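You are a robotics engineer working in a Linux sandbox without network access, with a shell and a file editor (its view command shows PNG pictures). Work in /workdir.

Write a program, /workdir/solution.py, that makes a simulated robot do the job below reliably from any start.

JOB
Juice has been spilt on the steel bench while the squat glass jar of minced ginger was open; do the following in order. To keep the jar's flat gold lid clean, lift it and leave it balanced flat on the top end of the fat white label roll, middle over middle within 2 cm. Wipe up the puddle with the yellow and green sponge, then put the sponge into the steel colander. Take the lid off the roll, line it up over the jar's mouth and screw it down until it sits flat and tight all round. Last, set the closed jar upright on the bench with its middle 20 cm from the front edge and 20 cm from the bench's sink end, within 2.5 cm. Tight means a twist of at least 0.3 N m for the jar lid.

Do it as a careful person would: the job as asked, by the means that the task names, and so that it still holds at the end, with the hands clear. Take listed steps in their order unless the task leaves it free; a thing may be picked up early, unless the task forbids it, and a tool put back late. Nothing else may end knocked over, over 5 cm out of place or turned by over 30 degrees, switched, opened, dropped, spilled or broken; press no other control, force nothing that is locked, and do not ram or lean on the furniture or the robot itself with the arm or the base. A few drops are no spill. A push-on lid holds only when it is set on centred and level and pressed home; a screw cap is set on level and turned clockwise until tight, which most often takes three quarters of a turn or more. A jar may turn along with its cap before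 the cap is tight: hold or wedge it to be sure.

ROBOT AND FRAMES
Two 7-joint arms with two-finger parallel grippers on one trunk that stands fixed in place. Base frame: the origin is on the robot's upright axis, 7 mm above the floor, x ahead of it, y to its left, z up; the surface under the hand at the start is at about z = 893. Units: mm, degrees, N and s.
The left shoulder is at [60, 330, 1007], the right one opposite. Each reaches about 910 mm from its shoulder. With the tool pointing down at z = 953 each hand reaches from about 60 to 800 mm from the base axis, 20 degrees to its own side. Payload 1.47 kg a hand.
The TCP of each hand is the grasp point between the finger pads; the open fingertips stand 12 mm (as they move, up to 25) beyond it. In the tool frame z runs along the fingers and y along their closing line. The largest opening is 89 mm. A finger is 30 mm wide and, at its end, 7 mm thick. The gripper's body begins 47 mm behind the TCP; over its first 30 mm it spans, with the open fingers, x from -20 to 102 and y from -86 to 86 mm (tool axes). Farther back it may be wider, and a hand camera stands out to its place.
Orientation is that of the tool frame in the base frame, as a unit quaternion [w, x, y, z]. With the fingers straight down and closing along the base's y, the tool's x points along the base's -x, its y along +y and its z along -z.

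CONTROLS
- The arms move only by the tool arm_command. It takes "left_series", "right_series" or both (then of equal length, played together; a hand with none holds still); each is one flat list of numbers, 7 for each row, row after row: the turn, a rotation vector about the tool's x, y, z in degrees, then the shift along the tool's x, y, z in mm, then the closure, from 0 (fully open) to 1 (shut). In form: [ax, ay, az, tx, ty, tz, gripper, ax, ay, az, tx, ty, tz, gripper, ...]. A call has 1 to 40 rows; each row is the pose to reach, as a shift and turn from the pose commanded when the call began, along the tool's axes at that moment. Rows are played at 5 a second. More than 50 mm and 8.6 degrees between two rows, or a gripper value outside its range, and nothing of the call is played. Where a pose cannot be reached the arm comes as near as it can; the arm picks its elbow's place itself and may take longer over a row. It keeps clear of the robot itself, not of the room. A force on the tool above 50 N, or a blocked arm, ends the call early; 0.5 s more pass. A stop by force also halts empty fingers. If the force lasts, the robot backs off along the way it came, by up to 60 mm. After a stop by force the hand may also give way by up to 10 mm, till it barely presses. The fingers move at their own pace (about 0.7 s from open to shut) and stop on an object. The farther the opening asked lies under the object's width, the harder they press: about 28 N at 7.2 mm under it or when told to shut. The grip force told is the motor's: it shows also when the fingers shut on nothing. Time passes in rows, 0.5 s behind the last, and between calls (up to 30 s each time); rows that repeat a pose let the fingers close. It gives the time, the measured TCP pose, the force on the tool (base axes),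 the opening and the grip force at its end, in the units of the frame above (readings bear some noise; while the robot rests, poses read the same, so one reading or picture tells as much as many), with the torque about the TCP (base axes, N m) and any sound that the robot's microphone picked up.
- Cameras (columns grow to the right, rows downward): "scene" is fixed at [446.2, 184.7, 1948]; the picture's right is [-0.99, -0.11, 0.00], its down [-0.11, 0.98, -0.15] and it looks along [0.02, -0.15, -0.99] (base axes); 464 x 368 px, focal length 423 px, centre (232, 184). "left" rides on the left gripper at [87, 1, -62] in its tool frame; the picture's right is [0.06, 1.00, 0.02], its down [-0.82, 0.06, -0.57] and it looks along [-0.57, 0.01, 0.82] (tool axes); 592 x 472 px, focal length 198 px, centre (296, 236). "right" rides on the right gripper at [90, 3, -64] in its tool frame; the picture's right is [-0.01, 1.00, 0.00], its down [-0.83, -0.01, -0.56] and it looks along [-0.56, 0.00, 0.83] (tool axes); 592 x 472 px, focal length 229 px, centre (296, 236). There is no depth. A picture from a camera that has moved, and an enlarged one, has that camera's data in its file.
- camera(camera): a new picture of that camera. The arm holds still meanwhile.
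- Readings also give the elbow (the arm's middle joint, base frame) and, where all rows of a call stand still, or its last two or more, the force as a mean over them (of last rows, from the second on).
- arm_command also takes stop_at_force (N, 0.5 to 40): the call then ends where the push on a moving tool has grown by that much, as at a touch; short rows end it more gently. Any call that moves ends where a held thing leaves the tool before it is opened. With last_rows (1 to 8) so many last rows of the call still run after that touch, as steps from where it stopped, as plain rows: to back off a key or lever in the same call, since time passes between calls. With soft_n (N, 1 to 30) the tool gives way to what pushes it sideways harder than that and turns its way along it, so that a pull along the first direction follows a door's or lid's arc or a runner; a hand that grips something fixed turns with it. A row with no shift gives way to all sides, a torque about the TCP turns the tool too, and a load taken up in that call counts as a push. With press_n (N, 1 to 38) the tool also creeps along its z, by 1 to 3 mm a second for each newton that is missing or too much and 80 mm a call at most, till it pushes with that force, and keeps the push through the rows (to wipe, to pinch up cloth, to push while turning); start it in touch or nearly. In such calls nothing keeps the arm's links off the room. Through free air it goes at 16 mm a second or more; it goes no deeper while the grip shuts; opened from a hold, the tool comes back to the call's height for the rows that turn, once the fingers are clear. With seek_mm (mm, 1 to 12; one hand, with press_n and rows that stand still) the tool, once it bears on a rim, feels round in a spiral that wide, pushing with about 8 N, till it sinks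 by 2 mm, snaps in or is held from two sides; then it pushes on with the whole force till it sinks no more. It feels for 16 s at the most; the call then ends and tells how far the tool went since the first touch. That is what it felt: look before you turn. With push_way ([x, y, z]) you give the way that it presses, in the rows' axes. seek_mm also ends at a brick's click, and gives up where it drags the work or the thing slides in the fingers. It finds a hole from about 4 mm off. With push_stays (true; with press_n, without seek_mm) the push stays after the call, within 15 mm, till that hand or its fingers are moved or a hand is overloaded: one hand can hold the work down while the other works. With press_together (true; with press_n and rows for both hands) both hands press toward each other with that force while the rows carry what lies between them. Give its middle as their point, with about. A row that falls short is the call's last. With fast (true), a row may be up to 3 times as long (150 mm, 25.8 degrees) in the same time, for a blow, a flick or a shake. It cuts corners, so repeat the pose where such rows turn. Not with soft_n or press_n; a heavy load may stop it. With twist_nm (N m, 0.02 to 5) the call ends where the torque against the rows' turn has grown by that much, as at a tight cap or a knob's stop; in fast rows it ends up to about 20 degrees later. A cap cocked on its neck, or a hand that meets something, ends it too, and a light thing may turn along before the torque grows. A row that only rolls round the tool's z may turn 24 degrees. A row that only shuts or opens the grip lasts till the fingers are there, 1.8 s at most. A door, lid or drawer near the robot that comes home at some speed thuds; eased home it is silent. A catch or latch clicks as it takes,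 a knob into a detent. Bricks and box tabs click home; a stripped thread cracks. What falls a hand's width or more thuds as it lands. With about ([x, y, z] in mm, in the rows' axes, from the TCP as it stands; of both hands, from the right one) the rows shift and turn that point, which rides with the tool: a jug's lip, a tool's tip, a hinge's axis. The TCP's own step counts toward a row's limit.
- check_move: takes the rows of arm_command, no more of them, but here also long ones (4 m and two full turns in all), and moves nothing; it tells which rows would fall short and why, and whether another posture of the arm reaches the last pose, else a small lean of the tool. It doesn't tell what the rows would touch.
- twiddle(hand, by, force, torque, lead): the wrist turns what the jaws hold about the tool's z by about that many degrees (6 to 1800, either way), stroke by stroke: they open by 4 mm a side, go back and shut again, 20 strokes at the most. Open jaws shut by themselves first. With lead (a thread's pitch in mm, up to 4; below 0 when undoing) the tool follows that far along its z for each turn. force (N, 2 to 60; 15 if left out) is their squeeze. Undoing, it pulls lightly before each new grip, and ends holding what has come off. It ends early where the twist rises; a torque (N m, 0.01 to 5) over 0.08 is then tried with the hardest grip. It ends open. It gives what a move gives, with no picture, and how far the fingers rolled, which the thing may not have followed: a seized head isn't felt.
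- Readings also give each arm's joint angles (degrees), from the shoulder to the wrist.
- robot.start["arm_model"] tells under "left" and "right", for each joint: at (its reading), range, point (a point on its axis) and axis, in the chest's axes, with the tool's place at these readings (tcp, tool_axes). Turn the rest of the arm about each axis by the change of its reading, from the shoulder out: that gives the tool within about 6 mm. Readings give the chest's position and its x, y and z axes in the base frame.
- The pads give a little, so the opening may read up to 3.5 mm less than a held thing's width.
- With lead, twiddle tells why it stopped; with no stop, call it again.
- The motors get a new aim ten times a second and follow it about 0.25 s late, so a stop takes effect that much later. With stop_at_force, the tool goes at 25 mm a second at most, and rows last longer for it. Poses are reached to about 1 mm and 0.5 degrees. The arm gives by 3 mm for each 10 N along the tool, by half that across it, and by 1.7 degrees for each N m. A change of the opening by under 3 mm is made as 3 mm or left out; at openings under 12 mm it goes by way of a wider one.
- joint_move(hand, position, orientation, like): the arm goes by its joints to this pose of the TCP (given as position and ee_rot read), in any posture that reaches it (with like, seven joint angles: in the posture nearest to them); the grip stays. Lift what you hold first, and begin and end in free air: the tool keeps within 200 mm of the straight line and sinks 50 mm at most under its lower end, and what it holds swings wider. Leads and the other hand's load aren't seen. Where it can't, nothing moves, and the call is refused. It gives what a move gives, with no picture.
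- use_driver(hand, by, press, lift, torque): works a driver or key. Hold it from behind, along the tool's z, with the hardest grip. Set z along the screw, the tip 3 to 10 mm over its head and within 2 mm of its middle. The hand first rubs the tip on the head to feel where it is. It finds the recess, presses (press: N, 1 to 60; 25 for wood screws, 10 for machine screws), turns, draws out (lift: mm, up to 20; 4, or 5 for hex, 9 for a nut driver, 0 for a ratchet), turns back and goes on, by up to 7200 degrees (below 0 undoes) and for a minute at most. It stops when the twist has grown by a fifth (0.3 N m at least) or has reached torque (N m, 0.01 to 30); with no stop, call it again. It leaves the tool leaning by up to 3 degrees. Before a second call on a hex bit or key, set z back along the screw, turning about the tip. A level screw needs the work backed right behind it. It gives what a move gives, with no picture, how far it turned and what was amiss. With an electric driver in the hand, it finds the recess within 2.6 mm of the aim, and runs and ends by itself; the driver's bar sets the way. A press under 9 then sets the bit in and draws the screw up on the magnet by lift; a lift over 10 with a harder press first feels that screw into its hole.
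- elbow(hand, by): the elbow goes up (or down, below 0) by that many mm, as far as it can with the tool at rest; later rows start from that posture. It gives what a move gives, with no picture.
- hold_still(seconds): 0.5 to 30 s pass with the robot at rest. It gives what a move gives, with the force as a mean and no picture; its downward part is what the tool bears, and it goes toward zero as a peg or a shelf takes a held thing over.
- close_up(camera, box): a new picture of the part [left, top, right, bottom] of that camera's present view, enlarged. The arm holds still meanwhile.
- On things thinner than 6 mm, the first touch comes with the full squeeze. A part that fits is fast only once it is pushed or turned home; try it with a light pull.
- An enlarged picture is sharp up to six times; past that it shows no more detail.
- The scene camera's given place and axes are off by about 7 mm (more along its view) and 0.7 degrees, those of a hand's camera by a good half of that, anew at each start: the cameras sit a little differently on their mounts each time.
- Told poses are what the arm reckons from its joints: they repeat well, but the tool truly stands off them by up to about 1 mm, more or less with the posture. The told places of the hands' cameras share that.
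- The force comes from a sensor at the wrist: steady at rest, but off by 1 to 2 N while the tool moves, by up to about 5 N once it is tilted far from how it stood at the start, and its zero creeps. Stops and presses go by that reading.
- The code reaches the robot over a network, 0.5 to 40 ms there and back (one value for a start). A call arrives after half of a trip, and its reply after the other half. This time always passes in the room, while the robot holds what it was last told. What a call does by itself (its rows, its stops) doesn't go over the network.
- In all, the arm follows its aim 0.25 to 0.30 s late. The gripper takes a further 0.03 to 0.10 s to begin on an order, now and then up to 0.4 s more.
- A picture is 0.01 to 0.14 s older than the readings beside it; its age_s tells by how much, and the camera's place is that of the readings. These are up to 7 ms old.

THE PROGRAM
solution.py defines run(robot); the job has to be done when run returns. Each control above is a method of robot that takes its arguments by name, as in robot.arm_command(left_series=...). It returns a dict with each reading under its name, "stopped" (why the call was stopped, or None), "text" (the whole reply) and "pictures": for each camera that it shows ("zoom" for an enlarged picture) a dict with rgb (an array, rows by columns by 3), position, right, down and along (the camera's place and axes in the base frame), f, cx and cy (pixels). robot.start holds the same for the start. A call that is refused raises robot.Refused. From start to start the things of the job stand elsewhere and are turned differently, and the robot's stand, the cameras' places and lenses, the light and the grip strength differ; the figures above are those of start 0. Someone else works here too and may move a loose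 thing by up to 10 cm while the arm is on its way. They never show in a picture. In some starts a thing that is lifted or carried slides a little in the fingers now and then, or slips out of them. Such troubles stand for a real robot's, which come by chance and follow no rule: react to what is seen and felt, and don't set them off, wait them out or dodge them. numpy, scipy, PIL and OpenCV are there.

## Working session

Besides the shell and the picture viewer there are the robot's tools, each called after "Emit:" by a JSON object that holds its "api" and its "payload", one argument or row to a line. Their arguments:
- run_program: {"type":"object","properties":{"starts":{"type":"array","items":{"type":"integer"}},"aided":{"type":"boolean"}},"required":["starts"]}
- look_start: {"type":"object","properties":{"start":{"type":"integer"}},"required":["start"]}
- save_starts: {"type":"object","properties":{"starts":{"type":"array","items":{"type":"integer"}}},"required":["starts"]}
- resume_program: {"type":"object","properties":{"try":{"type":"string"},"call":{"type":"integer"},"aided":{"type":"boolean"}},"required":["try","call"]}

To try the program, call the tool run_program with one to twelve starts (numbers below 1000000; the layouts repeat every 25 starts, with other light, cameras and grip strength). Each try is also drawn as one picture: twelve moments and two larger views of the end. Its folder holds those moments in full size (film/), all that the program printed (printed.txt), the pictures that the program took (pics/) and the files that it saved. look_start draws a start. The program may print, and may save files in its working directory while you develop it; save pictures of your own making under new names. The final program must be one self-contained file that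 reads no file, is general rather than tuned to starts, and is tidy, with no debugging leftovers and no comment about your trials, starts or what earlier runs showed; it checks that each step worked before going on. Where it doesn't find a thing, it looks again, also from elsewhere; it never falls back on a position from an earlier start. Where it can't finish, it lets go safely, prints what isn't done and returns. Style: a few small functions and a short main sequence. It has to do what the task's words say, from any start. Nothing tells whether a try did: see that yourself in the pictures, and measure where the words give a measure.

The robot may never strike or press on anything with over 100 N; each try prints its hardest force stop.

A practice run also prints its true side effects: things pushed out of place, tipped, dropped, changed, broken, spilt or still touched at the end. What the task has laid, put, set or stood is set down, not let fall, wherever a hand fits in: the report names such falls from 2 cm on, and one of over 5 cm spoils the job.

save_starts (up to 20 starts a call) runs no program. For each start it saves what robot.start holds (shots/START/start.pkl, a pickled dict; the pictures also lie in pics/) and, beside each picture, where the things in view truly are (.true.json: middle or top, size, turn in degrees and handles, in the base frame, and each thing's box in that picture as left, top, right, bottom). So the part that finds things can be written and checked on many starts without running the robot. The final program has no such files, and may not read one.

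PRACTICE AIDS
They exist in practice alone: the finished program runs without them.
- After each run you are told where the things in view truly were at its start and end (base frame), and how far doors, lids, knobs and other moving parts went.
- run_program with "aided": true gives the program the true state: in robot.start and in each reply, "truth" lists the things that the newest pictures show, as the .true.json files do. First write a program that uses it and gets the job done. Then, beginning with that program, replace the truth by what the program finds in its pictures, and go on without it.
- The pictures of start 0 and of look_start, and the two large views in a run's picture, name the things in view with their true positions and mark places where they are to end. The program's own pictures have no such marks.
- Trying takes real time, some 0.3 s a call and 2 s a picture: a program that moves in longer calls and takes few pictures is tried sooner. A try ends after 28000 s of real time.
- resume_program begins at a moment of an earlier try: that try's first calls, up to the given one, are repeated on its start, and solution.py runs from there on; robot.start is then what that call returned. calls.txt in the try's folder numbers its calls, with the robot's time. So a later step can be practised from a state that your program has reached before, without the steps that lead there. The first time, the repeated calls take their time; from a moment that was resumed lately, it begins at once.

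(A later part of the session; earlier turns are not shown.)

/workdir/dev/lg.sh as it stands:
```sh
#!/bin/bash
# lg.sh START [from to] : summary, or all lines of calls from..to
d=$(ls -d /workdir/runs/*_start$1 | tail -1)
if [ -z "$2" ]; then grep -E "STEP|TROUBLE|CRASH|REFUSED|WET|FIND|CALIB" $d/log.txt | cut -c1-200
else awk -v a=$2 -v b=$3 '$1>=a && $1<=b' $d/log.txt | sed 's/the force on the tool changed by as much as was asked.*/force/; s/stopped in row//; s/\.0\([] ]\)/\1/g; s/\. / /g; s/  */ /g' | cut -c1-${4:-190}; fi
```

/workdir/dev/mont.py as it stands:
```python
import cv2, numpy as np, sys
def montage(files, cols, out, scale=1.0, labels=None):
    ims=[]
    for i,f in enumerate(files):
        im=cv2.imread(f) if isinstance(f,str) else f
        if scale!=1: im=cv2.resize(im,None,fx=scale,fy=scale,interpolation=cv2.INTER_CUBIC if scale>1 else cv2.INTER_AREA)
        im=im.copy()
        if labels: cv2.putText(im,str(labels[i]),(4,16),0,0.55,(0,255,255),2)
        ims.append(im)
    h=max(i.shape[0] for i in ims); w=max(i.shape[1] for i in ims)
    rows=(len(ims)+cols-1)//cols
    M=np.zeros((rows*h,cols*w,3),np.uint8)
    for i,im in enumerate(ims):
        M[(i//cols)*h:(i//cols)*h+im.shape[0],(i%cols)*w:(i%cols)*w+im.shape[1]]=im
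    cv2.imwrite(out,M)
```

```bash
cd /workdir && dev/lg.sh 16 284 334 130| grep -v "spot\|ease\|/go"; dev/lg.sh 11 86 130 130 | grep "SEE\|spot.*sponge\|TROU"; python3 -c "
import sys,glob; sys.path.insert(0,'dev')
from mont import *
f=sorted(glob.glob('runs/018_start11/pics/*.png')); f=[x for x in f if 86<int(x.split('/')[-1][:3])<112]
g=sorted(glob.glob('runs/018_start16/pics/*.png')); g=[x for x in g if int(x.split('/')[-1][:3]) in (100,101,102,103,110,111,113,116,117,183,198,334)]
montage(f+g,6,'view/a.png',0.55,[x.split('/')[-1] for x in f+g])"
```

```text
285 445 r e_jar/tighten/grip_lid_on_jar/grip [327.5 32.4 103.3 114.4 0.1] F [ 1.1 -0.2 0.6] Tz 0.00 w 56.5
286 448 r close_jar/tighten/wrench/twist [327.5 32 102.8 92.9 0.1] F [ 0.1 -0.4 0.3] Tz -0.06 w 56.5 9 (right hand): the torque gr
287 449 r close_jar/tighten/wrench/twist [327.2 32.2 102.8 92.3 0.1] F [-0.5 -0.5 0.2] Tz 0.14 w 56.5
288 450 r close_jar/tighten/wrench/twist [326.8 32.2 102.8 91 0.1] F [-0.4 -0.8 0.2] Tz 0.43 w 56.5
289 450 r close_jar/tighten/wrench/twist [326.8 32.2 102.8 89.7 0.1] F [ 0 -0.8 0.5] Tz 0.46 w 56.5
290 451 r close_jar/tighten/wrench/twist [326.7 32.3 102.8 88.4 0 ] F [ 0 -0.8 0.3] Tz 0.48 w 56.5
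291 452 r close_jar/tighten/wrench/twist [326.6 32.3 102.7 86.8 0 ] F [ 0.2 -0.7 0.3] Tz 0.51 w 56.5
292 453 r close_jar/tighten/wrench/twist [326.6 32.4 102.7 85.1 -0.1] F [ 0.5 -0.7 0.3] Tz 0.54 w 56.5
293 454 r close_jar/tighten/wrench/twist [326.6 32.2 102.6 83.7 0.2] F [ 0.4 -1.1 0.3] Tz 0.54 w 56.5
294 454 r close_jar/tighten/wrench/twist [326.7 32.3 102.7 82.5 0 ] F [ 0.1 -0.5 0.1] Tz 0.54 w 56.5
295 456 r close_jar/tighten/grip [327.5 32.6 102.6 81.4 -0.2] F [ 0.5 -0.2 0.1] Tz -0.01 w 72.0
298 458 SEE r lid [327.4 32.9 78.3] [-3 1.2 0 ] 1.02 err [ 0.4 -0.1 2.3] tilt 2 yaw -45.0
301 462 r e_jar/tighten/grip_lid_on_jar/grip [327.3 33.2 101.8 114.5 0.4] F [-0.1 0.5 0.5] Tz -0.02 w 56.5
302 462 r close_jar/tighten/wrench/twist [327.1 33.5 101.4 112.3 0.1] F [0.2 0.5 0.4] Tz -0.41 w 56.5 3 (right hand): the torque g
303 463 r close_jar/tighten/wrench/twist [326.8 33.7 101.5 111.6 -0 ] F [-0.5 -0.1 0.5] Tz -0.12 w 56.5
304 464 r close_jar/tighten/wrench/twist [326.6 33.8 101.6 110.9 -0 ] F [-0.4 -0.4 0.4] Tz 0.19 w 56.5
305 465 r close_jar/tighten/wrench/twist [326.4 33.8 101.7 110 0 ] F [-0.3 -0.7 0.4] Tz 0.55 w 56.5
306 466 r close_jar/tighten/wrench/twist [325.8 34 101.9 108.8 0.1] F [-0.5 -1.1 0.4] Tz 0.84 w 56.5
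307 467 r close_jar/tighten/grip [326.7 33.6 101.9 107.2 -0 ] F [ 0.5 -0.5 0 ] Tz -0.01 w 71.6
310 468 SEE r lid [327 33.2 77.8] [-3.1 1.5 0 ] 1.03 err [-0 -0.8 2.8] tilt 3 yaw -49.0
313 471 r e_jar/tighten/grip_lid_on_jar/grip [326.7 33.5 101.5 114.8 0.1] F [ 0.3 -0.2 0.1] Tz 0.00 w 56.9
314 472 r close_jar/tighten/wrench/twist [326.1 33.6 101.1 113.5 -0.1] F [ 0.6 0 -0.2] Tz -0.11 w 56.9 3 (right hand): the torque 
315 473 r close_jar/tighten/wrench/twist [326 33.8 101.3 112.7 -0.1] F [ 0.2 -0.2 0.2] Tz 0.17 w 56.9
316 474 r close_jar/tighten/wrench/twist [325.8 34 101.4 111.9 -0.1] F [-0.3 -0.6 0.4] Tz 0.62 w 56.9
317 475 r close_jar/tighten/wrench/twist [325.7 34.1 101.2 111 -0.1] F [-0.3 -1.1 0.1] Tz 0.94 w 56.9
318 476 r close_jar/tighten/grip [326.3 33.7 101.5 109.5 -0.1] F [ 0.4 -0.5 0.5] Tz -0.01 w 72.0
321 476 SEE r lid [326.2 33.7 77.3] [-2.9 1.6 0 ] 1.05 err [ 0.2 -0.3 2.3] tilt 3 yaw -50.0
324 480 r e_jar/tighten/grip_lid_on_jar/grip [326.4 33.5 100.8 114.9 -0.1] F [ 0.1 -0.8 0.5] Tz -0.01 w 56.9
325 481 l close_jar/tighten/grip [327.9 40.6 48.6 77.8 -80 ] F [ 0.4 -0.3 0.3] Tz -0.12 w 88.6
327 487 l close_jar/tighten/park/travel [270.8 430.2 300.1 75.3 -0.1] F [ 0.4 -0.3 -0.2] Tz -0.02 w 88.6
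327 487 STEP place_jar
328 490 r place_jar/set_down/travel [ 414.1 -109.9 89.2 175 -0.1] F [ 0.5 -0.5 0.2] Tz -0.01 w 56.9
329 495 r place_jar/set_down/feel [ 413.3 -109.5 65.1 175 -0.1] F [ 1.1 -0.1 0.3] Tz -0.01 w 56.9 19 (right hand): the force on th
330 496 r place_jar/set_down/let_go/grip [ 413.3 -109.5 65.1 175 -0.1] F [ 0.6 -0.3 0.2] Tz -0.01 w 79.9
332 499 r place_jar/inspect/travel [ 406.2 -108.3 141.2 174.5 -0.2] F [ 0.8 -0.2 0.2] Tz -0.01 w 79.9
334 499 SEE r lid [ 413.3 -108.9 40.5] [ 2 17.4 0 ] 1.26 err [0.3 0.1 0.5] tilt 0 yaw 10.0
334 499 TROUBLE the lid doesn't sit flat on the jar place_jar/require
 89 121 SEE r sponge [649.4 -39.7 -7.8] [ 0 0 -61.3] 0.74 err [-3.6 1.3 -8.3] tilt None yaw None
 92 124 SEE r sponge [648.8 -35.1 13.3] [ 0 0 -60.8] 0.81 err [-4.2 5.9 12.8] tilt None yaw None
106 152 SEE l sponge [ 466.6 -129.3 -4.2] [ 0 0 -47.2] 0.71 err [-3.4 -0.3 -4.7] tilt None yaw None
109 157 SEE l sponge [ 471.7 -134.9 8 ] [ 0 0 -47.6] 0.50 err [ 1.7 -5.9 7.5] tilt None yaw None
109 157 spot 1 sponge [ 468 -126 0.] 1.00 err [-2 3 -0.5] tilt None yaw None
110 157 SEE l sponge [ 469.2 -132.6 8.5] [ 0 0 -47.4] 0.47 err [-0.8 -3.6 8 ] tilt None yaw None
110 157 TROUBLE the sponge isn't where it was seen _sponge/take_sponge/inspect/locate
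121 171 spot 3 sponge [ 486 -150 0.] 0.84 err [ 16 -21 -0.5] tilt None yaw None
125 178 SEE l sponge [ 465.3 -128.4 -2.6] [ 0 0 -46.7] 0.72 err [-4.7 0.6 -3.1] tilt None yaw None
128 184 SEE l sponge [ 469.2 -135.8 -8 ] [ 0 0 -47.9] 0.50 err [-0.8 -6.8 -8.5] tilt None yaw None
128 184 spot 1 sponge [ 490 -144 0.] 0.88 err [ 20 -15 -0.5] tilt None yaw None
129 184 SEE l sponge [ 469.9 -132.6 8.2] [ 0 0 -47.4] 0.46 err [-0.1 -3.6 7.7] tilt None yaw None
129 184 TROUBLE the sponge isn't where it was seen _sponge/take_sponge/inspect/locate
```

View /workdir/view/a.png

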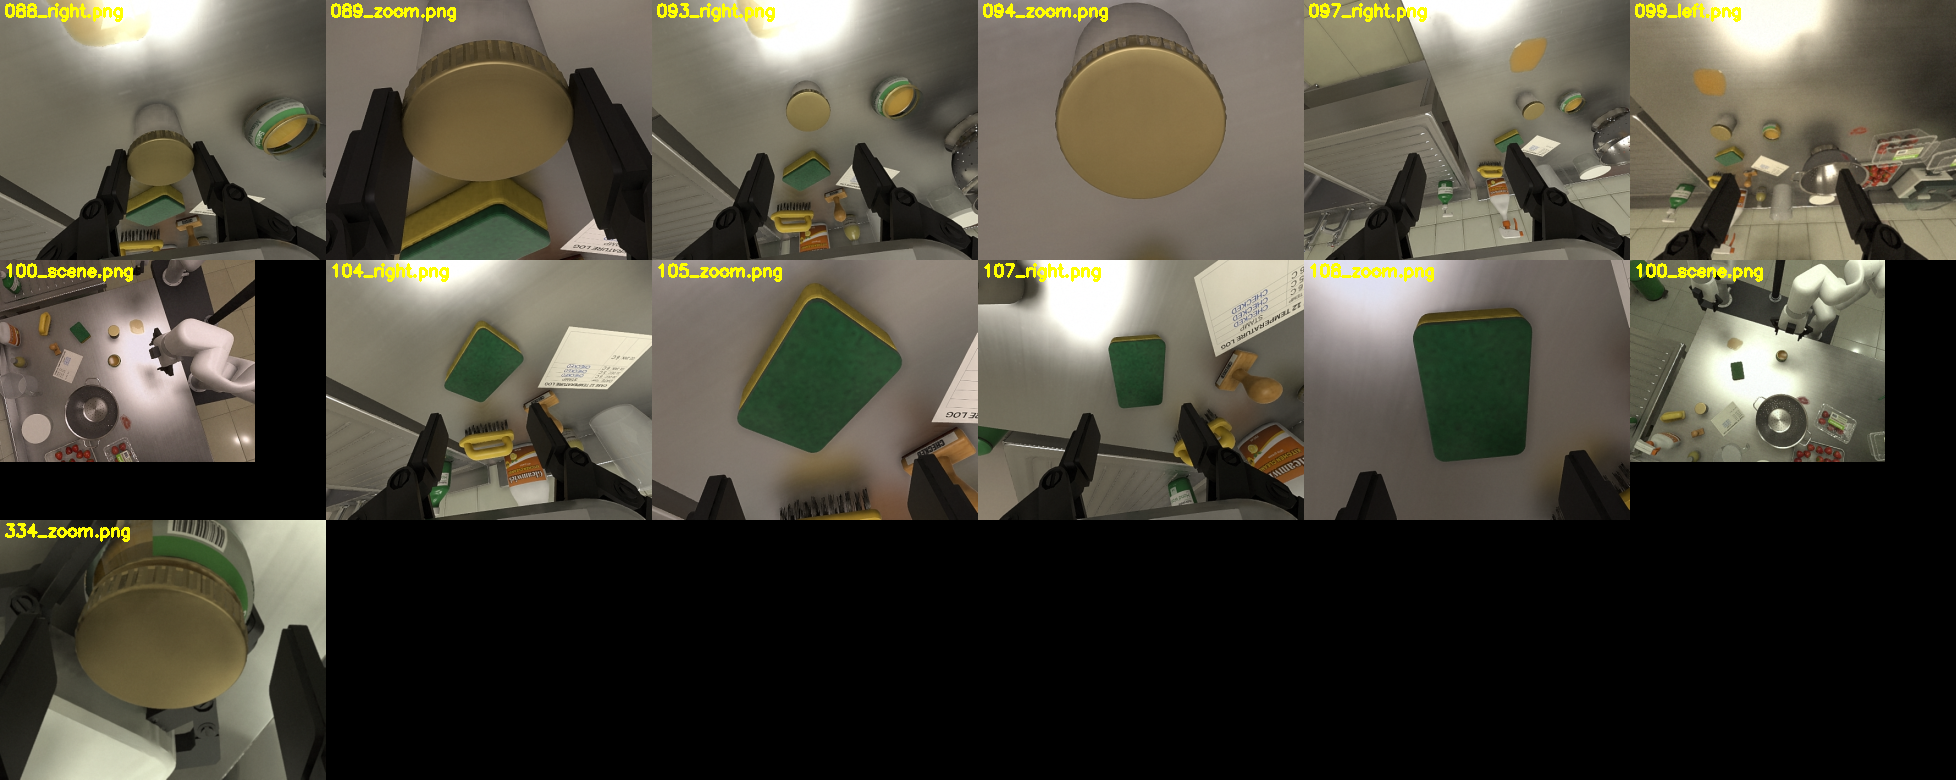

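```bash
cd /workdir && ls && ls dev runs && wc -l dev/main.py && sed -n 1,330p dev/main.py
```

```text
__pycache__
dev
pics
runs
shots
solution.py
start0
view
dev:
base.py
c1.py
col.py
e1.py
e10.py
e11.py
e12.py
e2.py
e3.py
e4.py
e5.py
e6.py
e7.py
e8.py
e9.py
fit.py
geo.py
kin.py
lg.sh
main.py
mk.sh
mont.py
move.py
see.py
t1.py
t2.py
t3.py
t4.py
t5.py
t6.py
truth.py
wrap.py

runs:
003_start0
004_start0
005_start19
006_start19
007_start19
008_start19
009_start19
010_start19
011_start19
012_start19
013_start19
014_start19
015_start16
015_start3
016_start0
016_start1
016_start10
016_start11
016_start17
016_start2
016_start22
016_start24
016_start34
016_start5
016_start7
016_start9
017_start11
017_start16
018_start11
018_start16
977 dev/main.py
"""Rests a jar's lid on a label roll, wipes up a puddle, closes the jar and sets it in its place.

Lengths are in mm and angles in degrees. Heights count from the bench top. A thing's place is
its foot, the middle of its underside. A pose is [x, y, z, yaw, lean]: the TCP, the hand's turn
about the upright, and its lean about the closing line (above 0 its camera goes down).
"""
from collections import namedtuple

import cv2
import numpy as np
from scipy import ndimage
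from scipy.optimize import differential_evolution, minimize
from scipy.spatial.transform import Rotation

BENCH_GUESS = 897.0
LID_R, LID_H = 28.5, 11.2
POSTS = {"roll": (62.0, 8.3), "jar": (48.0, 5.0)}   # its height, and how far the lid drops over it
SHUT_LID = 39.8                                     # height of the lid's foot on the shut jar
TIGHT = 0.65                                        # N m
GOAL = (200.0, 200.0)                               # from the front edge and from the sink end


class Trouble(Exception):
    """Something didn't go as it should."""


class LostSight(Trouble):
    """A thing isn't where it was thought to be."""


def require(condition, complaint):
    if not condition:
        raise Trouble(complaint)


def at_height(point, z):
    xy = np.asarray(point, float)[..., :2]
    return np.concatenate([xy, np.full(xy.shape[:-1] + (1,), z)], -1)


def apart(a, b):
    return np.linalg.norm(np.asarray(a)[..., :2] - np.asarray(b)[..., :2], axis=-1)


def heading(degrees):
    angle = np.radians(degrees)
    return np.stack([np.cos(angle), np.sin(angle), 0 * angle], -1)


def bearing(vector):
    return np.degrees(np.arctan2(vector[..., 1], vector[..., 0]))


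def ramp(x, zero, one):
    return np.clip((x - zero) / (one - zero), 0, 1)


# ------------------------------------------------------------------------------------- seeing

CELL = 2.0
GRID = np.stack(np.meshgrid(np.arange(110, 900, CELL), np.arange(-470, 540, CELL), indexing="ij"), -1)


class View:
    """A picture as log brightness, and as redness and yellowness against its usual grey."""

    def __init__(self, shot, shift, turn=(0, 0, 0)):
        self.eye = np.array(shot["position"]) + shift
        self.axes = Rotation.from_rotvec(turn).apply([shot["right"], shot["down"], shot["along"]])
        self.f, self.middle = shot["f"], np.array([shot["cx"], shot["cy"]]) - 0.5
        rgb = cv2.GaussianBlur(np.float32(shot["rgb"]), (0, 0), 0.7)
        r, g, b = np.moveaxis(np.log(rgb + 10), -1, 0)
        self.image = np.dstack([(r + g + b) / 3, r - g, g - b])
        well_lit = (rgb.max(-1) < 215) & (rgb.min(-1) > 50)
        if well_lit.any():
            self.image[..., 1:] -= np.median(self.image[well_lit][::7, 1:], 0)

    def pixel(self, points):
        seen = (points - self.eye) @ self.axes.T
        return seen[..., :2] / np.maximum(seen[..., 2:], 1) * self.f + self.middle

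    def sample(self, points):
        uv = np.float32(np.clip(self.pixel(points), -9, 9999))
        return cv2.remap(self.image, uv, None, cv2.INTER_LINEAR, borderValue=(np.nan,) * 3)

    def lifted(self, points, by):
        """The points that look the same from here and lie higher by so much."""
        return points + (self.eye - points) * by / (self.eye[2] - points[..., 2:])


def band(inner, outer):
    cells = int(outer / CELL) + 1
    x, y = np.mgrid[-cells:cells + 1, -cells:cells + 1] * CELL
    inside = (np.hypot(x, y) >= inner) & (np.hypot(x, y) <= outer)
    return inside / inside.sum(), np.arctan2(y, x)


def share(mask, inner, outer):
    """For each cell of a plan, how much of a ring round it is filled by the mask."""
    return cv2.filter2D(np.float32(np.nan_to_num(mask)), -1, band(inner, outer)[0])


def roundness(plan, *radii):
    """For each cell of a plan, how well edges run round it at these radii."""
    gx, gy = np.nan_to_num(np.gradient(plan * np.float32([1, 1.5, 1.5]), axis=(0, 1)))
    power = (gx * gx + gy * gy).sum(-1) + 0.02 ** 2
    cos, sin = (gx * gx - gy * gy).sum(-1) / power, 2 * (gx * gy).sum(-1) / power
    rings = [cv2.filter2D(cos, -1, weight * np.cos(2 * angle)) + cv2.filter2D(sin, -1, weight * np.sin(2 * angle))
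             for weight, angle in (band(radius - 2.5, radius + 2.5) for radius in radii)]
    return np.prod(np.maximum(rings, 0), 0) ** (1 / len(radii))


def like_lid(plan):
    _, red, yellow = np.moveaxis(plan, -1, 0)
    gold = ramp(yellow, 0.06, 0.13) * ramp(yellow, 0.6, 0.45) * ramp(red, -0.1, -0.03) * ramp(red, 0.2, 0.14)
    return roundness(plan, LID_R) * share(gold, 0, 23) * (1 - share(gold, 36, 44))


def like_jar(plan):
    _, red, yellow = np.moveaxis(plan, -1, 0)
    ginger, label = ramp(yellow + red, 0.35, 0.55) * ramp(red, 0.06, 0.13), ramp(red, -0.05, -0.15)
    filled = ramp(share(ginger, 0, 26), 0.05, 0.4) * (1 - share(ginger, 38, 48))
    return np.sqrt(roundness(plan, 27.5)) * filled * ramp(share(label, 26, 42), -0.03, 0.03)


def like_roll(plan):
    return roundness(plan, 26, 13) * share(ramp(np.hypot(plan[..., 1], plan[..., 2]), 0.22, 0.15), 0, 23)


def like_sponge(plan):
    foam = np.maximum(ramp(plan[..., 1], -0.15, -0.27), 0.7 * ramp(plan[..., 2] - plan[..., 1], 0.35, 0.5))
    return share(foam, 0, 36) - share(foam, 58, 70)


def like_colander(plan):
    return roundness(plan, 117)


def like_juice(plan):
    light, red, yellow = np.moveaxis(np.nan_to_num(plan), -1, 0)
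    return ramp(red + yellow, 0.06, 0.14) * ramp(np.minimum(red, yellow), -0.01, 0.02) * (light > 3.9)


# face: the height of what is looked for. rings: its edges, each as radius, height and the arc
# that shows, counted from the side towards the camera. tips: the fingertips' height in a grasp.
Kind = namedtuple("Kind", "radius height face like rings width tips", defaults=(None, None))
KINDS = {
    "lid": Kind(LID_R, LID_H, 11, like_lid,
                [(27.9, 10.8, 120, 240), (28.2, 10.2, -120, 120), (28.6, 0.2, -70, 70)], 56.5, 1.7),
    "jar": Kind(33.5, 48, 37, like_jar,
                [(28.3, 35.8, -80, 80), (28.3, 36.8, 100, 260), (25.3, 37.2, -90, 90), (25.3, 35.8, 90, 270)], 66, 4),
    "roll": Kind(26, 62, 62, like_roll, [(25.9, 62, 0, 360), (12.9, 62, 0, 360), (11, 62, 0, 360)]),
    "sponge": Kind(50, 31, 28, like_sponge, None, 60, 11),
    "colander": Kind(120, 125, 124, like_colander, [(118, 124, 0, 360), (110, 124, 0, 360)]),
}


def spot(views, name, height, odds):
    """Where the views agree best that the thing stands, and how well. odds weighs each cell."""
    plans = [view.sample(at_height(GRID, height + KINDS[name].face)) for view in views]
    scores = [KINDS[name].like(plan) for plan in plans]
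    total = sum(cv2.dilate(score, np.ones((9, 9))) + 0.05 * score for score in scores)
    total = odds * total / np.maximum(sum(np.isfinite(plan[..., 0]) for plan in plans), len(views) / 1.5)
    best = np.unravel_index(total.argmax(), total.shape)
    return at_height(GRID[best], height), total[best]


def outline(name, towards):
    """Points on a thing's edges, from its foot, and the directions in which the edges run."""
    edges = []
    if name == "sponge":
        for side, out, half in ((0, 44, 22), (90, 29, 37), (180, 44, 22), (270, 29, 37)):
            edges += [(out * heading(side) + along * heading(side + 90) + [0, 0, z], heading(side + 90))
                      for along in range(-half, half + 1, 2) for z in (2, 29.5)]
    else:
        for radius, z, first, last in KINDS[name].rings:
            edges += [(radius * heading(angle) + [0, 0, z], heading(angle + 90))
                      for angle in towards + np.arange(first + 2.5, last, 5.0)]
    return np.swapaxes(edges, 0, 1)


def trace(view, name, foot, slack):
    """Lays a thing's outline on a view's edges, shifting (3) and turning (3) it by up to slack.

    Returns its foot, its turn as a rotation vector, and how well it fits (about 1 when all does).
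    """
    gy, gx = np.gradient(cv2.GaussianBlur(view.image, (0, 0), 1.0) * np.float32([1, 1.5, 1.5]), axis=(0, 1))
    strength = 0.5 * (gx * gx + gy * gy).sum(-1, keepdims=True) ** 0.9 + 0.01 ** 2
    sharp = np.dstack([(gx * gx - gy * gy).sum(-1), 2 * (gx * gy).sum(-1)]) / strength
    soft = cv2.GaussianBlur(sharp, (0, 0), 1.5) + cv2.GaussianBlur(sharp, (0, 0), 6.0)
    points, runs = outline(name, bearing(view.eye - foot))
    free = np.diag(slack)[np.nonzero(slack)]

    def misfit(trials, edges):
        moves = np.atleast_2d(trials.T) @ free
        turns = Rotation.from_rotvec(moves[:, 3:], degrees=True).as_matrix().swapaxes(1, 2)
        placed = points @ turns + (foot + moves[:, :3])[:, None]
        uv = view.pixel(placed)
        du, dv = np.moveaxis(view.pixel(placed + runs @ turns) - uv, -1, 0)
        cos, sin = np.moveaxis(cv2.remap(edges, np.float32(uv), None, cv2.INTER_LINEAR), -1, 0)
        return np.mean((cos * (du * du - dv * dv) + sin * 2 * du * dv) / (du * du + dv * dv), -1)

    rough = differential_evolution(misfit, [(-1, 1)] * len(free), (soft,), popsize=80, maxiter=60, seed=1,
                                   polish=False, vectorized=True, updating="deferred").x
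    fine = minimize(lambda trial: misfit(trial, sharp)[0], rough, method="Nelder-Mead",
                    options={"initial_simplex": rough + 0.03 * np.eye(len(free) + 1, len(free))})
    move = fine.x @ free
    return foot + move[:3], move[3:], -fine.fun


def find_corner(views):
    """The bench's front corner at the sink end, the heading to its back, and how well they fit."""
    deep, wide = np.arange(110, 620, CELL), np.arange(-540, 300, CELL)
    found = []
    for turn in np.arange(-12, 12.1, 0.5):
        points = deep[:, None, None] * heading(turn) + wide[None, :, None] * heading(turn + 90)
        score = 0
        for view in views:
            across, along = np.nan_to_num(np.linalg.norm(np.gradient(view.sample(points), axis=(0, 1)), axis=-1))
            grain = (across - along) / (across + along + 0.03)
            front = ndimage.uniform_filter1d(grain, 200, axis=1, origin=-100, mode="constant")
            end = ndimage.uniform_filter1d(-grain, 100, axis=0, origin=-50, mode="constant")
            fit = np.sqrt(np.maximum(front, 0) * np.maximum(end, 0))[:130, :200]
            score = score + ndimage.maximum_filter(fit, 3) + 0.2 * ndimage.gaussian_filter(fit, 1.5)
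        best = np.unravel_index(score.argmax(), score.shape)
        found.append((points[best], turn, score[best] / len(views)))
    return max(found, key=lambda corner: corner[2])


# ------------------------------------------------------------------------------------- moving

REACH = 638.0                                       # from the shoulder to the wrist
SHUT_TIPS = 24.1                                    # shut fingertips, beyond the TCP
HAND_PARTS = np.array(                              # balls in the tool's frame: x, y, z, radius
    [[0, side * y, z, radius] for side in (-1, 1) for y, z, radius in ((42, 6, 13), (48, -22, 17), (66, -55, 22))]
    + [[0, 0, -80, 33], [0, 0, -125, 42], [0, 0, -175, 42], [0, 0, -240, 55],
       [-40, 0, -100, 20], [55, 0, -100, 22], [93, 0, -81, 25]], float)


def tool_axes(poses):
    angles = np.asarray(poses, float)[..., 3:] * [1, -1] + [0, 180]
    axes = Rotation.from_euler("ZY", angles.reshape(-1, 2), degrees=True).as_matrix()
    return axes.reshape(angles.shape[:-1] + (3, 3))


def pose_for(point, in_tool, yaw, lean=0.0):
    """The pose that brings a point of the tool's frame to a point in the room."""
    pose = np.array([*point, yaw, lean], float)
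    return shifted(pose, -tool_axes(pose) @ in_tool)


def shifted(poses, by):
    return poses + np.array([*by, 0, 0])


def raised(poses, by):
    return shifted(poses, (0, 0, by))


def grasp_pose(name, foot, yaw, lean=0.0):
    """A leaning hand grips nearer to the low corners of its fingertips."""
    height = KINDS[name].tips + 9 * abs(np.sin(np.radians(lean)))
    return pose_for(foot + [0, 0, height], [np.clip(0.4 * lean, -6, 6), 0, 21.5], yaw, lean)


def in_steps(poses, pace, turn=7.5):
    """The way through these poses in short steps, without the first pose."""
    legs = []
    for a, b in zip(poses, poses[1:]):
        count = int(max(np.linalg.norm((b - a)[:3]) / pace, np.linalg.norm((b - a)[3:]) / turn)) + 1
        legs.append(np.linspace(a, b, count + 1)[1:])
    return np.concatenate(legs)


class Hand:
    """An arm with its gripper and its camera."""

    def __init__(self, robot, side):
        self.robot, self.side = robot, side
        self.sign = 1 if side == "left" else -1
        self.shoulder = np.array([60.0, 330.0 * self.sign, 1007.0])
        self.bench, self.calibrated = BENCH_GUESS, False
        self.camera_error = np.zeros(6)             # shift and turn (radians) in the tool's frame
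        self.closure, self.holds = 0.0, None
        self.load_foot, self.level = None, 0.0      # the load's foot in the tool; the lean that levels it
        self.read(robot.start)

    def read(self, reply):
        position, (w, x, y, z) = np.array(reply[self.side + "_position"]), reply[self.side + "_ee_rot"]
        self.axes = Rotation.from_quat([x, y, z, w]).as_matrix()
        yaw = bearing(self.axes[:, 1]) - 90
        lean = np.degrees(np.arctan2(self.axes[:, 2] @ heading(yaw), -self.axes[2, 2]))
        self.pose = raised(np.array([*position, self.unwound(position, yaw), lean]), -self.bench)
        self.force, self.torque = np.array(reply[self.side + "_force"]), np.array(reply[self.side + "_torque"])
        self.width = reply[self.side + "_gripper_width"]

    def outward(self, points):
        return bearing(np.asarray(points)[..., :2] - self.shoulder[:2])

    def unwound(self, point, yaw):
        """The yaw counted on from the wrist's stop, where the camera stands towards the shoulder."""
        return self.outward(point) + (yaw - self.outward(point)) % 360

    def yaws(self, point):
        return self.outward(point) + np.arange(30, 331, 15)

    def overreach(self, poses):
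        along = tool_axes(poses)[..., 2]
        wrist = raised(poses, self.bench)[..., :3] - 247 * along - self.shoulder
        stretch = np.hypot((wrist * along).sum(-1), np.linalg.norm(np.cross(wrist, along), axis=-1) - 76)
        return np.maximum(stretch - REACH, 0)

    def within_reach(self, poses):
        poses = np.array(poses)
        for _ in range(6):
            poses[..., :3] -= self.overreach(poses)[..., None] * heading(self.outward(poses))
        poses[..., 3] = np.clip(poses[..., 3], self.outward(poses) + 24, self.outward(poses) + 336)
        return poses

    def play(self, rows, **options):
        """Plays rows of turn and shift; tells whether something stopped them."""
        series = [float(value) for row in rows for value in (*row, self.closure)]
        reply = self.robot.arm_command(**{self.side + "_series": series}, **options)
        self.read(reply)
        require("out of reach" not in reply["text"], "a pose is out of reach")
        return bool(reply["stopped"])

    def follow(self, way, **options):
        for part in np.array_split(way, (len(way) + 39) // 40):
            turns = Rotation.from_matrix(self.axes.T @ tool_axes(part)).as_rotvec(degrees=True)
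```

```bash
cd /workdir && sed -n 330,700p dev/main.py
```

```text
            turns = Rotation.from_matrix(self.axes.T @ tool_axes(part)).as_rotvec(degrees=True)
            if self.play(np.hstack([turns, (part[:, :3] - self.pose[:3]) @ self.axes]), **options):
                return True
        return False

    def go(self, *poses, pace=35.0, **options):
        require(not self.follow(in_steps([self.pose, *poses], pace), **options), "the hand was stopped on its way")

    def ease(self, *poses):
        self.go(*poses, pace=10, stop_at_force=6)

    def feel(self, pose, force=3.0):
        """Creeps towards a pose; tells whether it touched something."""
        return self.follow(in_steps([self.pose, pose], 1.5, 2.0), stop_at_force=force)

    def twist(self, by, pace, **options):
        """Rolls the tool clockwise, as seen from behind it."""
        angles = np.linspace(0, by, int(abs(by) / pace) + 2)[1:]
        return self.play([(0, 0, angle, 0, 0, 0) for angle in angles], **options)

    def grip(self, opening):
        self.closure = max(1 - opening / 89, 0)
        self.play([np.zeros(6)])

    def view_of(self, shot):
        return View(shot, self.axes @ self.camera_error[:3] - [0, 0, self.bench], self.axes @ self.camera_error[3:])

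    def look(self):
        return self.view_of(self.robot.camera(camera=self.side)["pictures"][self.side])

    def measure(self, view, name, foot, slack):
        """Traces a thing in an enlarged part of the present view."""
        middle = foot + [0, 0, KINDS[name].face]
        half = view.f * (KINDS[name].radius + slack[0] + 5) / max((middle - view.eye) @ view.axes[2], 50)
        size = np.array(view.image.shape[1::-1])
        half = size / 2 * min(2 * half / size[1], 1)
        centre = np.clip(view.pixel(middle), half, size - half)
        box = [int(edge) for edge in (*(centre - half), *(centre + half))]
        return trace(self.view_of(self.robot.close_up(camera=self.side, box=box)["pictures"]["zoom"]), name, foot, slack)


class Workplace:
    """The two hands, and what is known of the things on the bench."""

    def __init__(self, robot):
        self.robot = robot
        self.hands = self.left, self.right = Hand(robot, "left"), Hand(robot, "right")
        self.places, self.doubts, self.put_away = {}, [], set()
        self.under_lid = self.puddle = self.corner = None
        self.chance = np.random.default_rng(0)

    # --- where things are

    def note(self, name, foot):
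        self.places[name] = foot
        if name == "lid" and self.under_lid:
            self.places[self.under_lid] = at_height(foot, 0)

    def odds(self, name):
        """A thing is likelier near where it was, and less likely where a close look didn't find it."""
        odds = 1 - 0.5 * ramp(apart(GRID, self.places[name]), 30, 300) if name in self.places else 1.0
        for doubted, place in self.doubts:
            odds = odds * np.where((doubted == name) & (apart(GRID, place) < 30), 0.75, 1)
        return odds

    def overview(self, forward=0, lean=0):
        views = []
        for hand in sorted(self.hands, key=lambda hand: hand.sign * hand.pose[1]):
            post = np.array([340 + forward, 190 * hand.sign, 290])
            self.travel(hand, np.array([*post, hand.outward(post) + 180 - 148 * hand.sign, lean]))
            views.append(hand.look())
        return views + [View(self.robot.camera(camera="scene")["pictures"]["scene"], [0, 0, -self.left.bench])]

    def survey(self):
        """Finds all that stands on the bench, from further places if need be."""
        hidden = {self.under_lid, self.left.holds, self.right.holds, *self.put_away}
        missing = [name for name in KINDS if name not in hidden]
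        for forward, lean in ((0, 10), (130, 10), (-40, 0)):
            views = self.overview(forward, lean)
            for name in list(missing):
                foot, score = spot(views, name, self.places.get(name, np.zeros(3))[2], self.odds(name))
                if score > 0.25:
                    missing.remove(name)
                    if name not in self.places or apart(foot, self.places[name]) > 20:
                        self.note(name, foot)
            if not missing:
                return views
        raise LostSight("can't find the " + " and the ".join(missing))

    def locate(self, hand, name):
        """Measures a thing with a hand's camera. Returns its foot and its turn as they were seen."""
        view, known = hand.look(), self.places[name]
        slack = {"sponge": (25, 25, 8, 0, 0, 100), "colander": (25, 25, 8, 0, 0, 0)}.get(name, (14, 14, 5, 0, 0, 0))
        if name == "lid" and self.under_lid:
            slack = (10, 10, 10, 16, 16, 0)
        elif not hand.calibrated:
            slack = (25, 25, 25, *slack[3:])
        foot, turn, fit = hand.measure(view, name, known, slack)
        if fit < GOOD_FIT[name] * 1.25:
            guess, _ = spot([view], name, known[2], self.odds(name))
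            foot, turn, fit = max((foot, turn, fit), hand.measure(view, name, guess, slack), key=lambda found: found[2])
        if fit < GOOD_FIT[name]:
            self.doubts.append((name, known))
            raise LostSight(f"the {name} isn't where it was seen")
        face = [0, 0, KINDS[name].face]
        self.note(name, view.lifted(foot + face, known[2] - foot[2]) - face)
        require(apart(self.places[name], known) < 35, f"the {name} has moved")
        return foot, turn

    def inspect(self, hand, name, pose):
        """Takes a hand, turned as in the pose, to where it sees the thing past its load, and measures it."""
        face = self.places[name] + [0, 0, KINDS[name].face]
        self.make_room(hand)
        self.travel(hand, hand.within_reach(pose_for(face, [8, 0, 118 if hand.holds else 90], *pose[3:])))
        return self.locate(hand, name)

    def juice(self, view):
        """How much each cell of the bench looks like juice, but for where things or their reflections show."""
        cells = at_height(GRID, 0)
        wet = like_juice(view.sample(cells))
        for name, foot in self.places.items():
            for height in np.linspace(-1, 1, 7) * (foot[2] + KINDS[name].height):
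                wet[apart(view.lifted(cells, height), foot) < KINDS[name].radius + 8] = 0
        return wet

    # --- keeping clear

    def crowding(self, hand, poses, but=()):
        """For each pose, how badly the hand and its load come near to the other things."""
        parts, radii = poses[..., None, :3] + HAND_PARTS[:, :3] @ tool_axes(poses).swapaxes(-1, -2), HAND_PARTS[:, 3]
        if hand.holds:
            radii = np.append(radii, KINDS[hand.holds].radius)
            load = poses[..., :3] + tool_axes(poses) @ hand.load_foot + [0, 0, radii[-1]]
            parts = np.concatenate([parts, load[..., None, :]], -2)
        cost = np.zeros(poses.shape[:-1])
        for name, foot in self.places.items():
            if name not in (hand.holds, *but):
                beside = apart(parts, foot) - radii - KINDS[name].radius
                above = parts[..., 2] - radii - foot[2] - KINDS[name].height
                room = 50 if name == "colander" else 22     # its handles stand out by 30
                cost = cost + (np.maximum(np.minimum(1 - beside / room, 1 - above / 18), 0) ** 2).max(-1)
        return cost

    def best(self, hand, poses, but=()):
        """The pose that is roomiest and easiest to come down to, with its cost."""
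        poses = np.array(poses)
        ways = np.stack([raised(poses, by) for by in (0, 30, 80)], 1)
        overreach, wound = hand.overreach(ways), poses[:, 3] - hand.outward(poses) - 180
        cost = 100 * self.crowding(hand, ways, but).sum(1) + 0.5 * overreach[:, 2] + 0.5 * abs(poses[:, 4])
        cost += 0.03 * abs(wound + 135 * hand.sign) + 0.01 * apart(poses, hand.shoulder) + self.chance.random(len(poses))
        cost[(overreach[:, 1] > 0) | (abs(wound) > 155)] = np.inf
        return cost.min(), poses[cost.argmin()]

    def choose(self, hands, poses_of, but=()):
        """The best of these hands with the best of its poses."""
        (cost, pose), hand = min(((self.best(hand, poses_of(hand), but), hand) for hand in hands), key=lambda c: c[0][0])
        require(np.isfinite(cost), "no hand reaches there")
        return hand, pose

    def travel(self, hand, goal, but=()):
        """Goes to a pose by the lowest and shortest way that keeps clear of the things."""
        start, ways = hand.pose, []
        sideways = heading(bearing(goal - start) + 90)
        for level in min(start[2], goal[2]) + np.array([0, 30, 60, 90, 130, 170]):
            up, over = (raised(pose, max(level - pose[2], 0)) for pose in (start, goal))
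            for bulge in (0, -70, 70, -140, 140):
                middle = shifted((up + over) / 2, bulge * sideways)
                if bulge == 0 or 300 < middle[0] < 600:
                    corners = [start, up, middle, over, goal]
                    length = np.linalg.norm(np.diff(corners, axis=0)[:, :3] * [1, 1, 2], axis=1).sum()
                    crowding = self.crowding(hand, hand.within_reach(in_steps(corners, 12)), but).sum()
                    ways.append((length + 1500 * crowding, corners))
        way = hand.within_reach(in_steps(min(ways, key=lambda way: way[0])[1], 22 if hand.holds else 34))
        require(not hand.follow(way), "the hand was stopped on its way")

    def park(self, hand):
        post = np.array([270, 430 * hand.sign, 300])
        if np.linalg.norm(hand.pose[:3] - post) > 10:
            self.travel(hand, np.array([*post, hand.outward(post) + 180 - 130 * hand.sign, 0]))

    def make_room(self, hand):
        self.park(self.left if hand is self.right else self.right)

    def free_spots(self, name):
        """Places for a thing between the two arms, well inside the bench, each with how tight it is."""
        spots = at_height(GRID[::10, ::10].reshape(-1, 2), 0)
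        offset = spots - self.puddle
        spots = spots[(offset[:, 0] > -70) & (spots[:, 0] > 290) & (spots[:, 0] < 480) & (abs(spots[:, 1]) < 170)]
        others = [(foot, KINDS[other].radius) for other, foot in self.places.items() if other != name]
        room = np.min([apart(spots, foot) - radius for foot, radius in others + [(self.puddle, 40)]], 0)
        return spots, np.maximum(KINDS[name].radius + 45 - room, 0)

    # --- taking and leaving

    def take(self, hand, name, pose, lift):
        """Grips a thing that has just been measured, turned as in the pose, and lifts it."""
        pose = grasp_pose(name, self.places[name], *pose[3:])
        hand.grip(KINDS[name].width + 18 if name == "lid" else 89)
        hand.ease(raised(pose, KINDS[name].height + 8))
        hand.ease(pose)
        hand.grip(36 if name == "sponge" else 0)
        hand.holds, hand.level = name, pose[4]
        hand.load_foot = (self.places[name] - hand.pose[:3]) @ hand.axes * [1, 0, 1]
        require(self.still_held(hand), f"the fingers missed the {name}")
        hand.go(raised(pose, lift), pace=5)

    def still_held(self, hand):
        if hand.holds == "sponge":
            middle = hand.pose[:3] + hand.axes @ (hand.load_foot - [0, 0, 20])
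            around = np.mgrid[-12:13:4, -12:13:4, 0:1].reshape(3, -1).T
            _, red, yellow = np.median(hand.look().sample(middle + around[None])[0], 0)
            return red < -0.15 or yellow - red > 0.35
        return hand.width > 50

    def let_go(self, hand):
        name, hand.holds = hand.holds, None
        self.note(name, at_height(hand.pose[:3] + hand.axes @ hand.load_foot, self.places[name][2]))
        hand.grip(max(hand.width, KINDS[name].width) + 14)
        hand.go(hand.within_reach(raised(hand.pose, KINDS[name].height + 15)), pace=10)

    def set_down(self, hand, pose, but=()):
        self.travel(hand, raised(pose, 22), but)
        require(hand.feel(raised(pose, -12)) and hand.pose[2] < pose[2] + 16, f"the {hand.holds} doesn't stand")
        self.places[hand.holds][2] = 0
        self.let_go(hand)

    def resting_poses(self, hand, foot, yaws=None):
        yaws = hand.yaws(foot) if yaws is None else [hand.unwound(foot, yaw) for yaw in yaws]
        return [pose_for(foot, hand.load_foot, yaw, hand.level) for yaw in yaws]

    def recover(self):
        """Notes what has slipped from a hand, and takes empty hands up and out of the way."""
        for hand in self.hands:
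            hand.play(np.zeros((3, 6)))
            if hand.holds and not self.still_held(hand):
                self.note(hand.holds, at_height(hand.pose, self.places[hand.holds][2]))
                hand.holds = None
            if not hand.holds:
                hand.grip(89)
                hand.follow(hand.within_reach(in_steps([hand.pose, raised(hand.pose, max(150 - hand.pose[2], 0))], 15)))


GOOD_FIT = {"lid": 0.68, "jar": 0.8, "roll": 0.8, "sponge": 0.55, "colander": 0.5}


# ------------------------------------------------------------------------------------ the lid

def calibrate(work, hand):
    """Learns the bench's height and the hand camera's error, by touching the lid and seeing it from all round."""
    if hand.calibrated:
        return
    yaw = hand.outward(work.places["lid"]) + 180 - 135 * hand.sign
    foot, _ = work.inspect(hand, "lid", [0, 0, 0, yaw, 0])
    on_top = pose_for(foot + [0, 0, LID_H], [0, 0, SHUT_TIPS], yaw)
    hand.grip(0)
    hand.ease(raised(on_top, 22))
    require(hand.feel(raised(on_top, -22)), "the lid can't be felt")
    felt = hand.pose[2] - SHUT_TIPS - LID_H
    hand.closure = 0.0
    rows, misses = [np.diag([0.06] * 3 + [60] * 3 + [0, 0])], [np.zeros(8)]
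    for distance, turn in ((170, 0), (78, 150), (78, 75), (78, 0)):
        work.travel(hand, pose_for(at_height(foot, felt + LID_H), [0, 0, distance], yaw + hand.sign * turn), ["lid"])
        view = hand.look()
        seen, _, fit = hand.measure(view, "lid", foot, (20, 20, 8, 0, 0, 0))
        require(fit > GOOD_FIT["lid"], "the lid has moved")
        ray = seen - view.eye
        trust = np.eye(3) - 0.7 * np.outer(ray, ray) / (ray @ ray)
        rows.append(trust @ np.hstack([hand.axes, np.cross(hand.axes.T, ray).T, -np.eye(3, 2)]))
        misses.append(trust @ ([0, 0, felt] - seen))
    rows, misses = np.vstack(rows), np.hstack(misses)
    answer = np.linalg.lstsq(rows, misses, rcond=None)[0]
    require(abs(rows @ answer - misses)[8:].max() < 1.2, "the views of the lid don't agree")
    hand.camera_error, hand.calibrated = answer[:6], True
    hand.bench, hand.pose = hand.bench + felt, raised(hand.pose, -felt)
    work.note("lid", at_height(answer[6:], 0))


def take_lid(work, hands, leans):
    but = ["lid", work.under_lid]
    foot = work.places["lid"]
    hand, pose = work.choose(hands, lambda hand: [grasp_pose("lid", foot, yaw, lean)
                                                  for yaw in hand.yaws(foot) for lean in leans], but)
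    seen, turn = work.inspect(hand, "lid", pose)
    if np.linalg.norm(turn) > 4:
        yaws = [hand.unwound(seen, bearing(turn) + side + off) for side in (-90, 90) for off in (-10, 0, 10)]
        _, pose = work.choose([hand], lambda hand: [grasp_pose("lid", seen, yaw, pose[4]) for yaw in yaws], but)
        work.places["lid"], _ = work.inspect(hand, "lid", pose)
    try:
        work.take(hand, "lid", pose, 25)
    finally:
        if hand.holds and hand.width > 50:
            work.under_lid, work.places["lid"][2] = None, 0
    return hand


def measure_held_lid(hand):
    """Sees how the lid lies in the fingers now; returns its foot."""
    foot = hand.pose[:3] + hand.axes @ hand.load_foot
    foot, turn, fit = hand.measure(hand.look(), "lid", foot, (9, 9, 9, 14, 14, 0))
    require(fit > GOOD_FIT["lid"], "the lid isn't seen in the fingers")
    hand.load_foot = (foot - hand.pose[:3]) @ hand.axes
    hand.level = hand.pose[4] + turn @ hand.axes[:, 1]
    return foot


def fit_lid(work, hand, post):
    """Fits the held lid over the roll or the jar: hooks one side over, draws it snug, and levels it."""
    height, drop = POSTS[post]
    _, pose = work.choose([hand], lambda hand: work.resting_poses(hand, at_height(work.places[post], height - drop)), [post])
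    work.inspect(hand, post, pose)
    measure_held_lid(hand)
    top, tilt = at_height(work.places[post], height), 4 + drop

    def lid_at(back, up, tilt):
        return pose_for(top - back * heading(pose[3]) + [0, 0, up], hand.load_foot, pose[3], hand.level + tilt)

    try:
        hand.go(lid_at(4.5, 30, tilt), pace=20)
        hand.ease(lid_at(4.5, 10, tilt))
        hand.feel(lid_at(4.5, 0.5, tilt), 2)
        hand.feel(lid_at(-1.5, 0.7, tilt), 6)
        hand.feel(lid_at(-1.5, 3 - drop, 0), 3)
        landed = hand.feel(lid_at(0, -drop - 4, 0), 2.5)
        foot = measure_held_lid(hand)
        require(landed and abs(foot[2] - height + drop) < 2.5 and apart(foot, top) < 5, f"the lid didn't go over the {post}")
    except Trouble:
        hand.go(hand.within_reach(raised(hand.pose, 30)), pace=5)
        raise
    work.under_lid, work.places["lid"][2] = post, height - drop
    work.let_go(hand)
    foot, turn = work.inspect(hand, "lid", pose)
    require(np.linalg.norm(turn) < 4 and abs(foot[2] - height + drop) < 3.5, f"the lid doesn't lie flat on the {post}")


# ---------------------------------------------------------------------------------- the sponge

SPONGE_LEAN = -20.0                                 # keeps the camera above the colander's rim


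def sponge_grasps(work, hand, along, leans, skews=(0,)):
    foot = work.places["sponge"]
    return [grasp_pose("sponge", foot, hand.unwound(foot, along + end + skew), lean)
            for end in (0, 180) for lean in leans for skew in skews]


def take_sponge(work, hand, leans, fussy=False):
    """Takes the sponge across its width. A fussy hand declines an awkward grasp."""
    foot = work.places["sponge"]
    along = work.inspect(hand, "sponge", [0, 0, 0, hand.outward(foot) + 180 - 130 * hand.sign, 10])[1][2]
    cost, pose = work.best(hand, sponge_grasps(work, hand, along, leans), ["sponge"])
    if cost > 60:
        if fussy:
            return
        _, pose = work.choose([hand], lambda hand: sponge_grasps(work, hand, along, leans, (-20, 0, 20)), ["sponge"])
    turn = work.inspect(hand, "sponge", pose)[1]
    require(abs((turn[2] - along + 90) % 180 - 90) < 10, "the sponge has been turned")
    work.take(hand, "sponge", pose, 25)


def fetch_sponge(work):
    """Gets the sponge into the hand on the colander's side; the other hand brings it over if need be."""
    hand, helper = sorted(work.hands, key=lambda hand: apart(hand.shoulder, work.places["colander"]))
    if not hand.holds and not helper.holds and apart(hand.shoulder, work.places["sponge"]) < 680:
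        take_sponge(work, hand, [SPONGE_LEAN], fussy=apart(helper.shoulder, work.places["sponge"]) < 680)
    if not hand.holds:
        if not helper.holds:
            take_sponge(work, helper, range(-30, 31, 10))
        spots, tight = work.free_spots("sponge")
        foot = spots[np.argmin(tight + 0.03 * apart(spots, helper.pose))]
        yaws = hand.outward(foot) + np.array([-60, -30, 0, 30, 60, 120, 150, 180, 210, 240])
        work.set_down(*work.choose([helper], lambda hand: work.resting_poses(hand, foot, yaws)))
```

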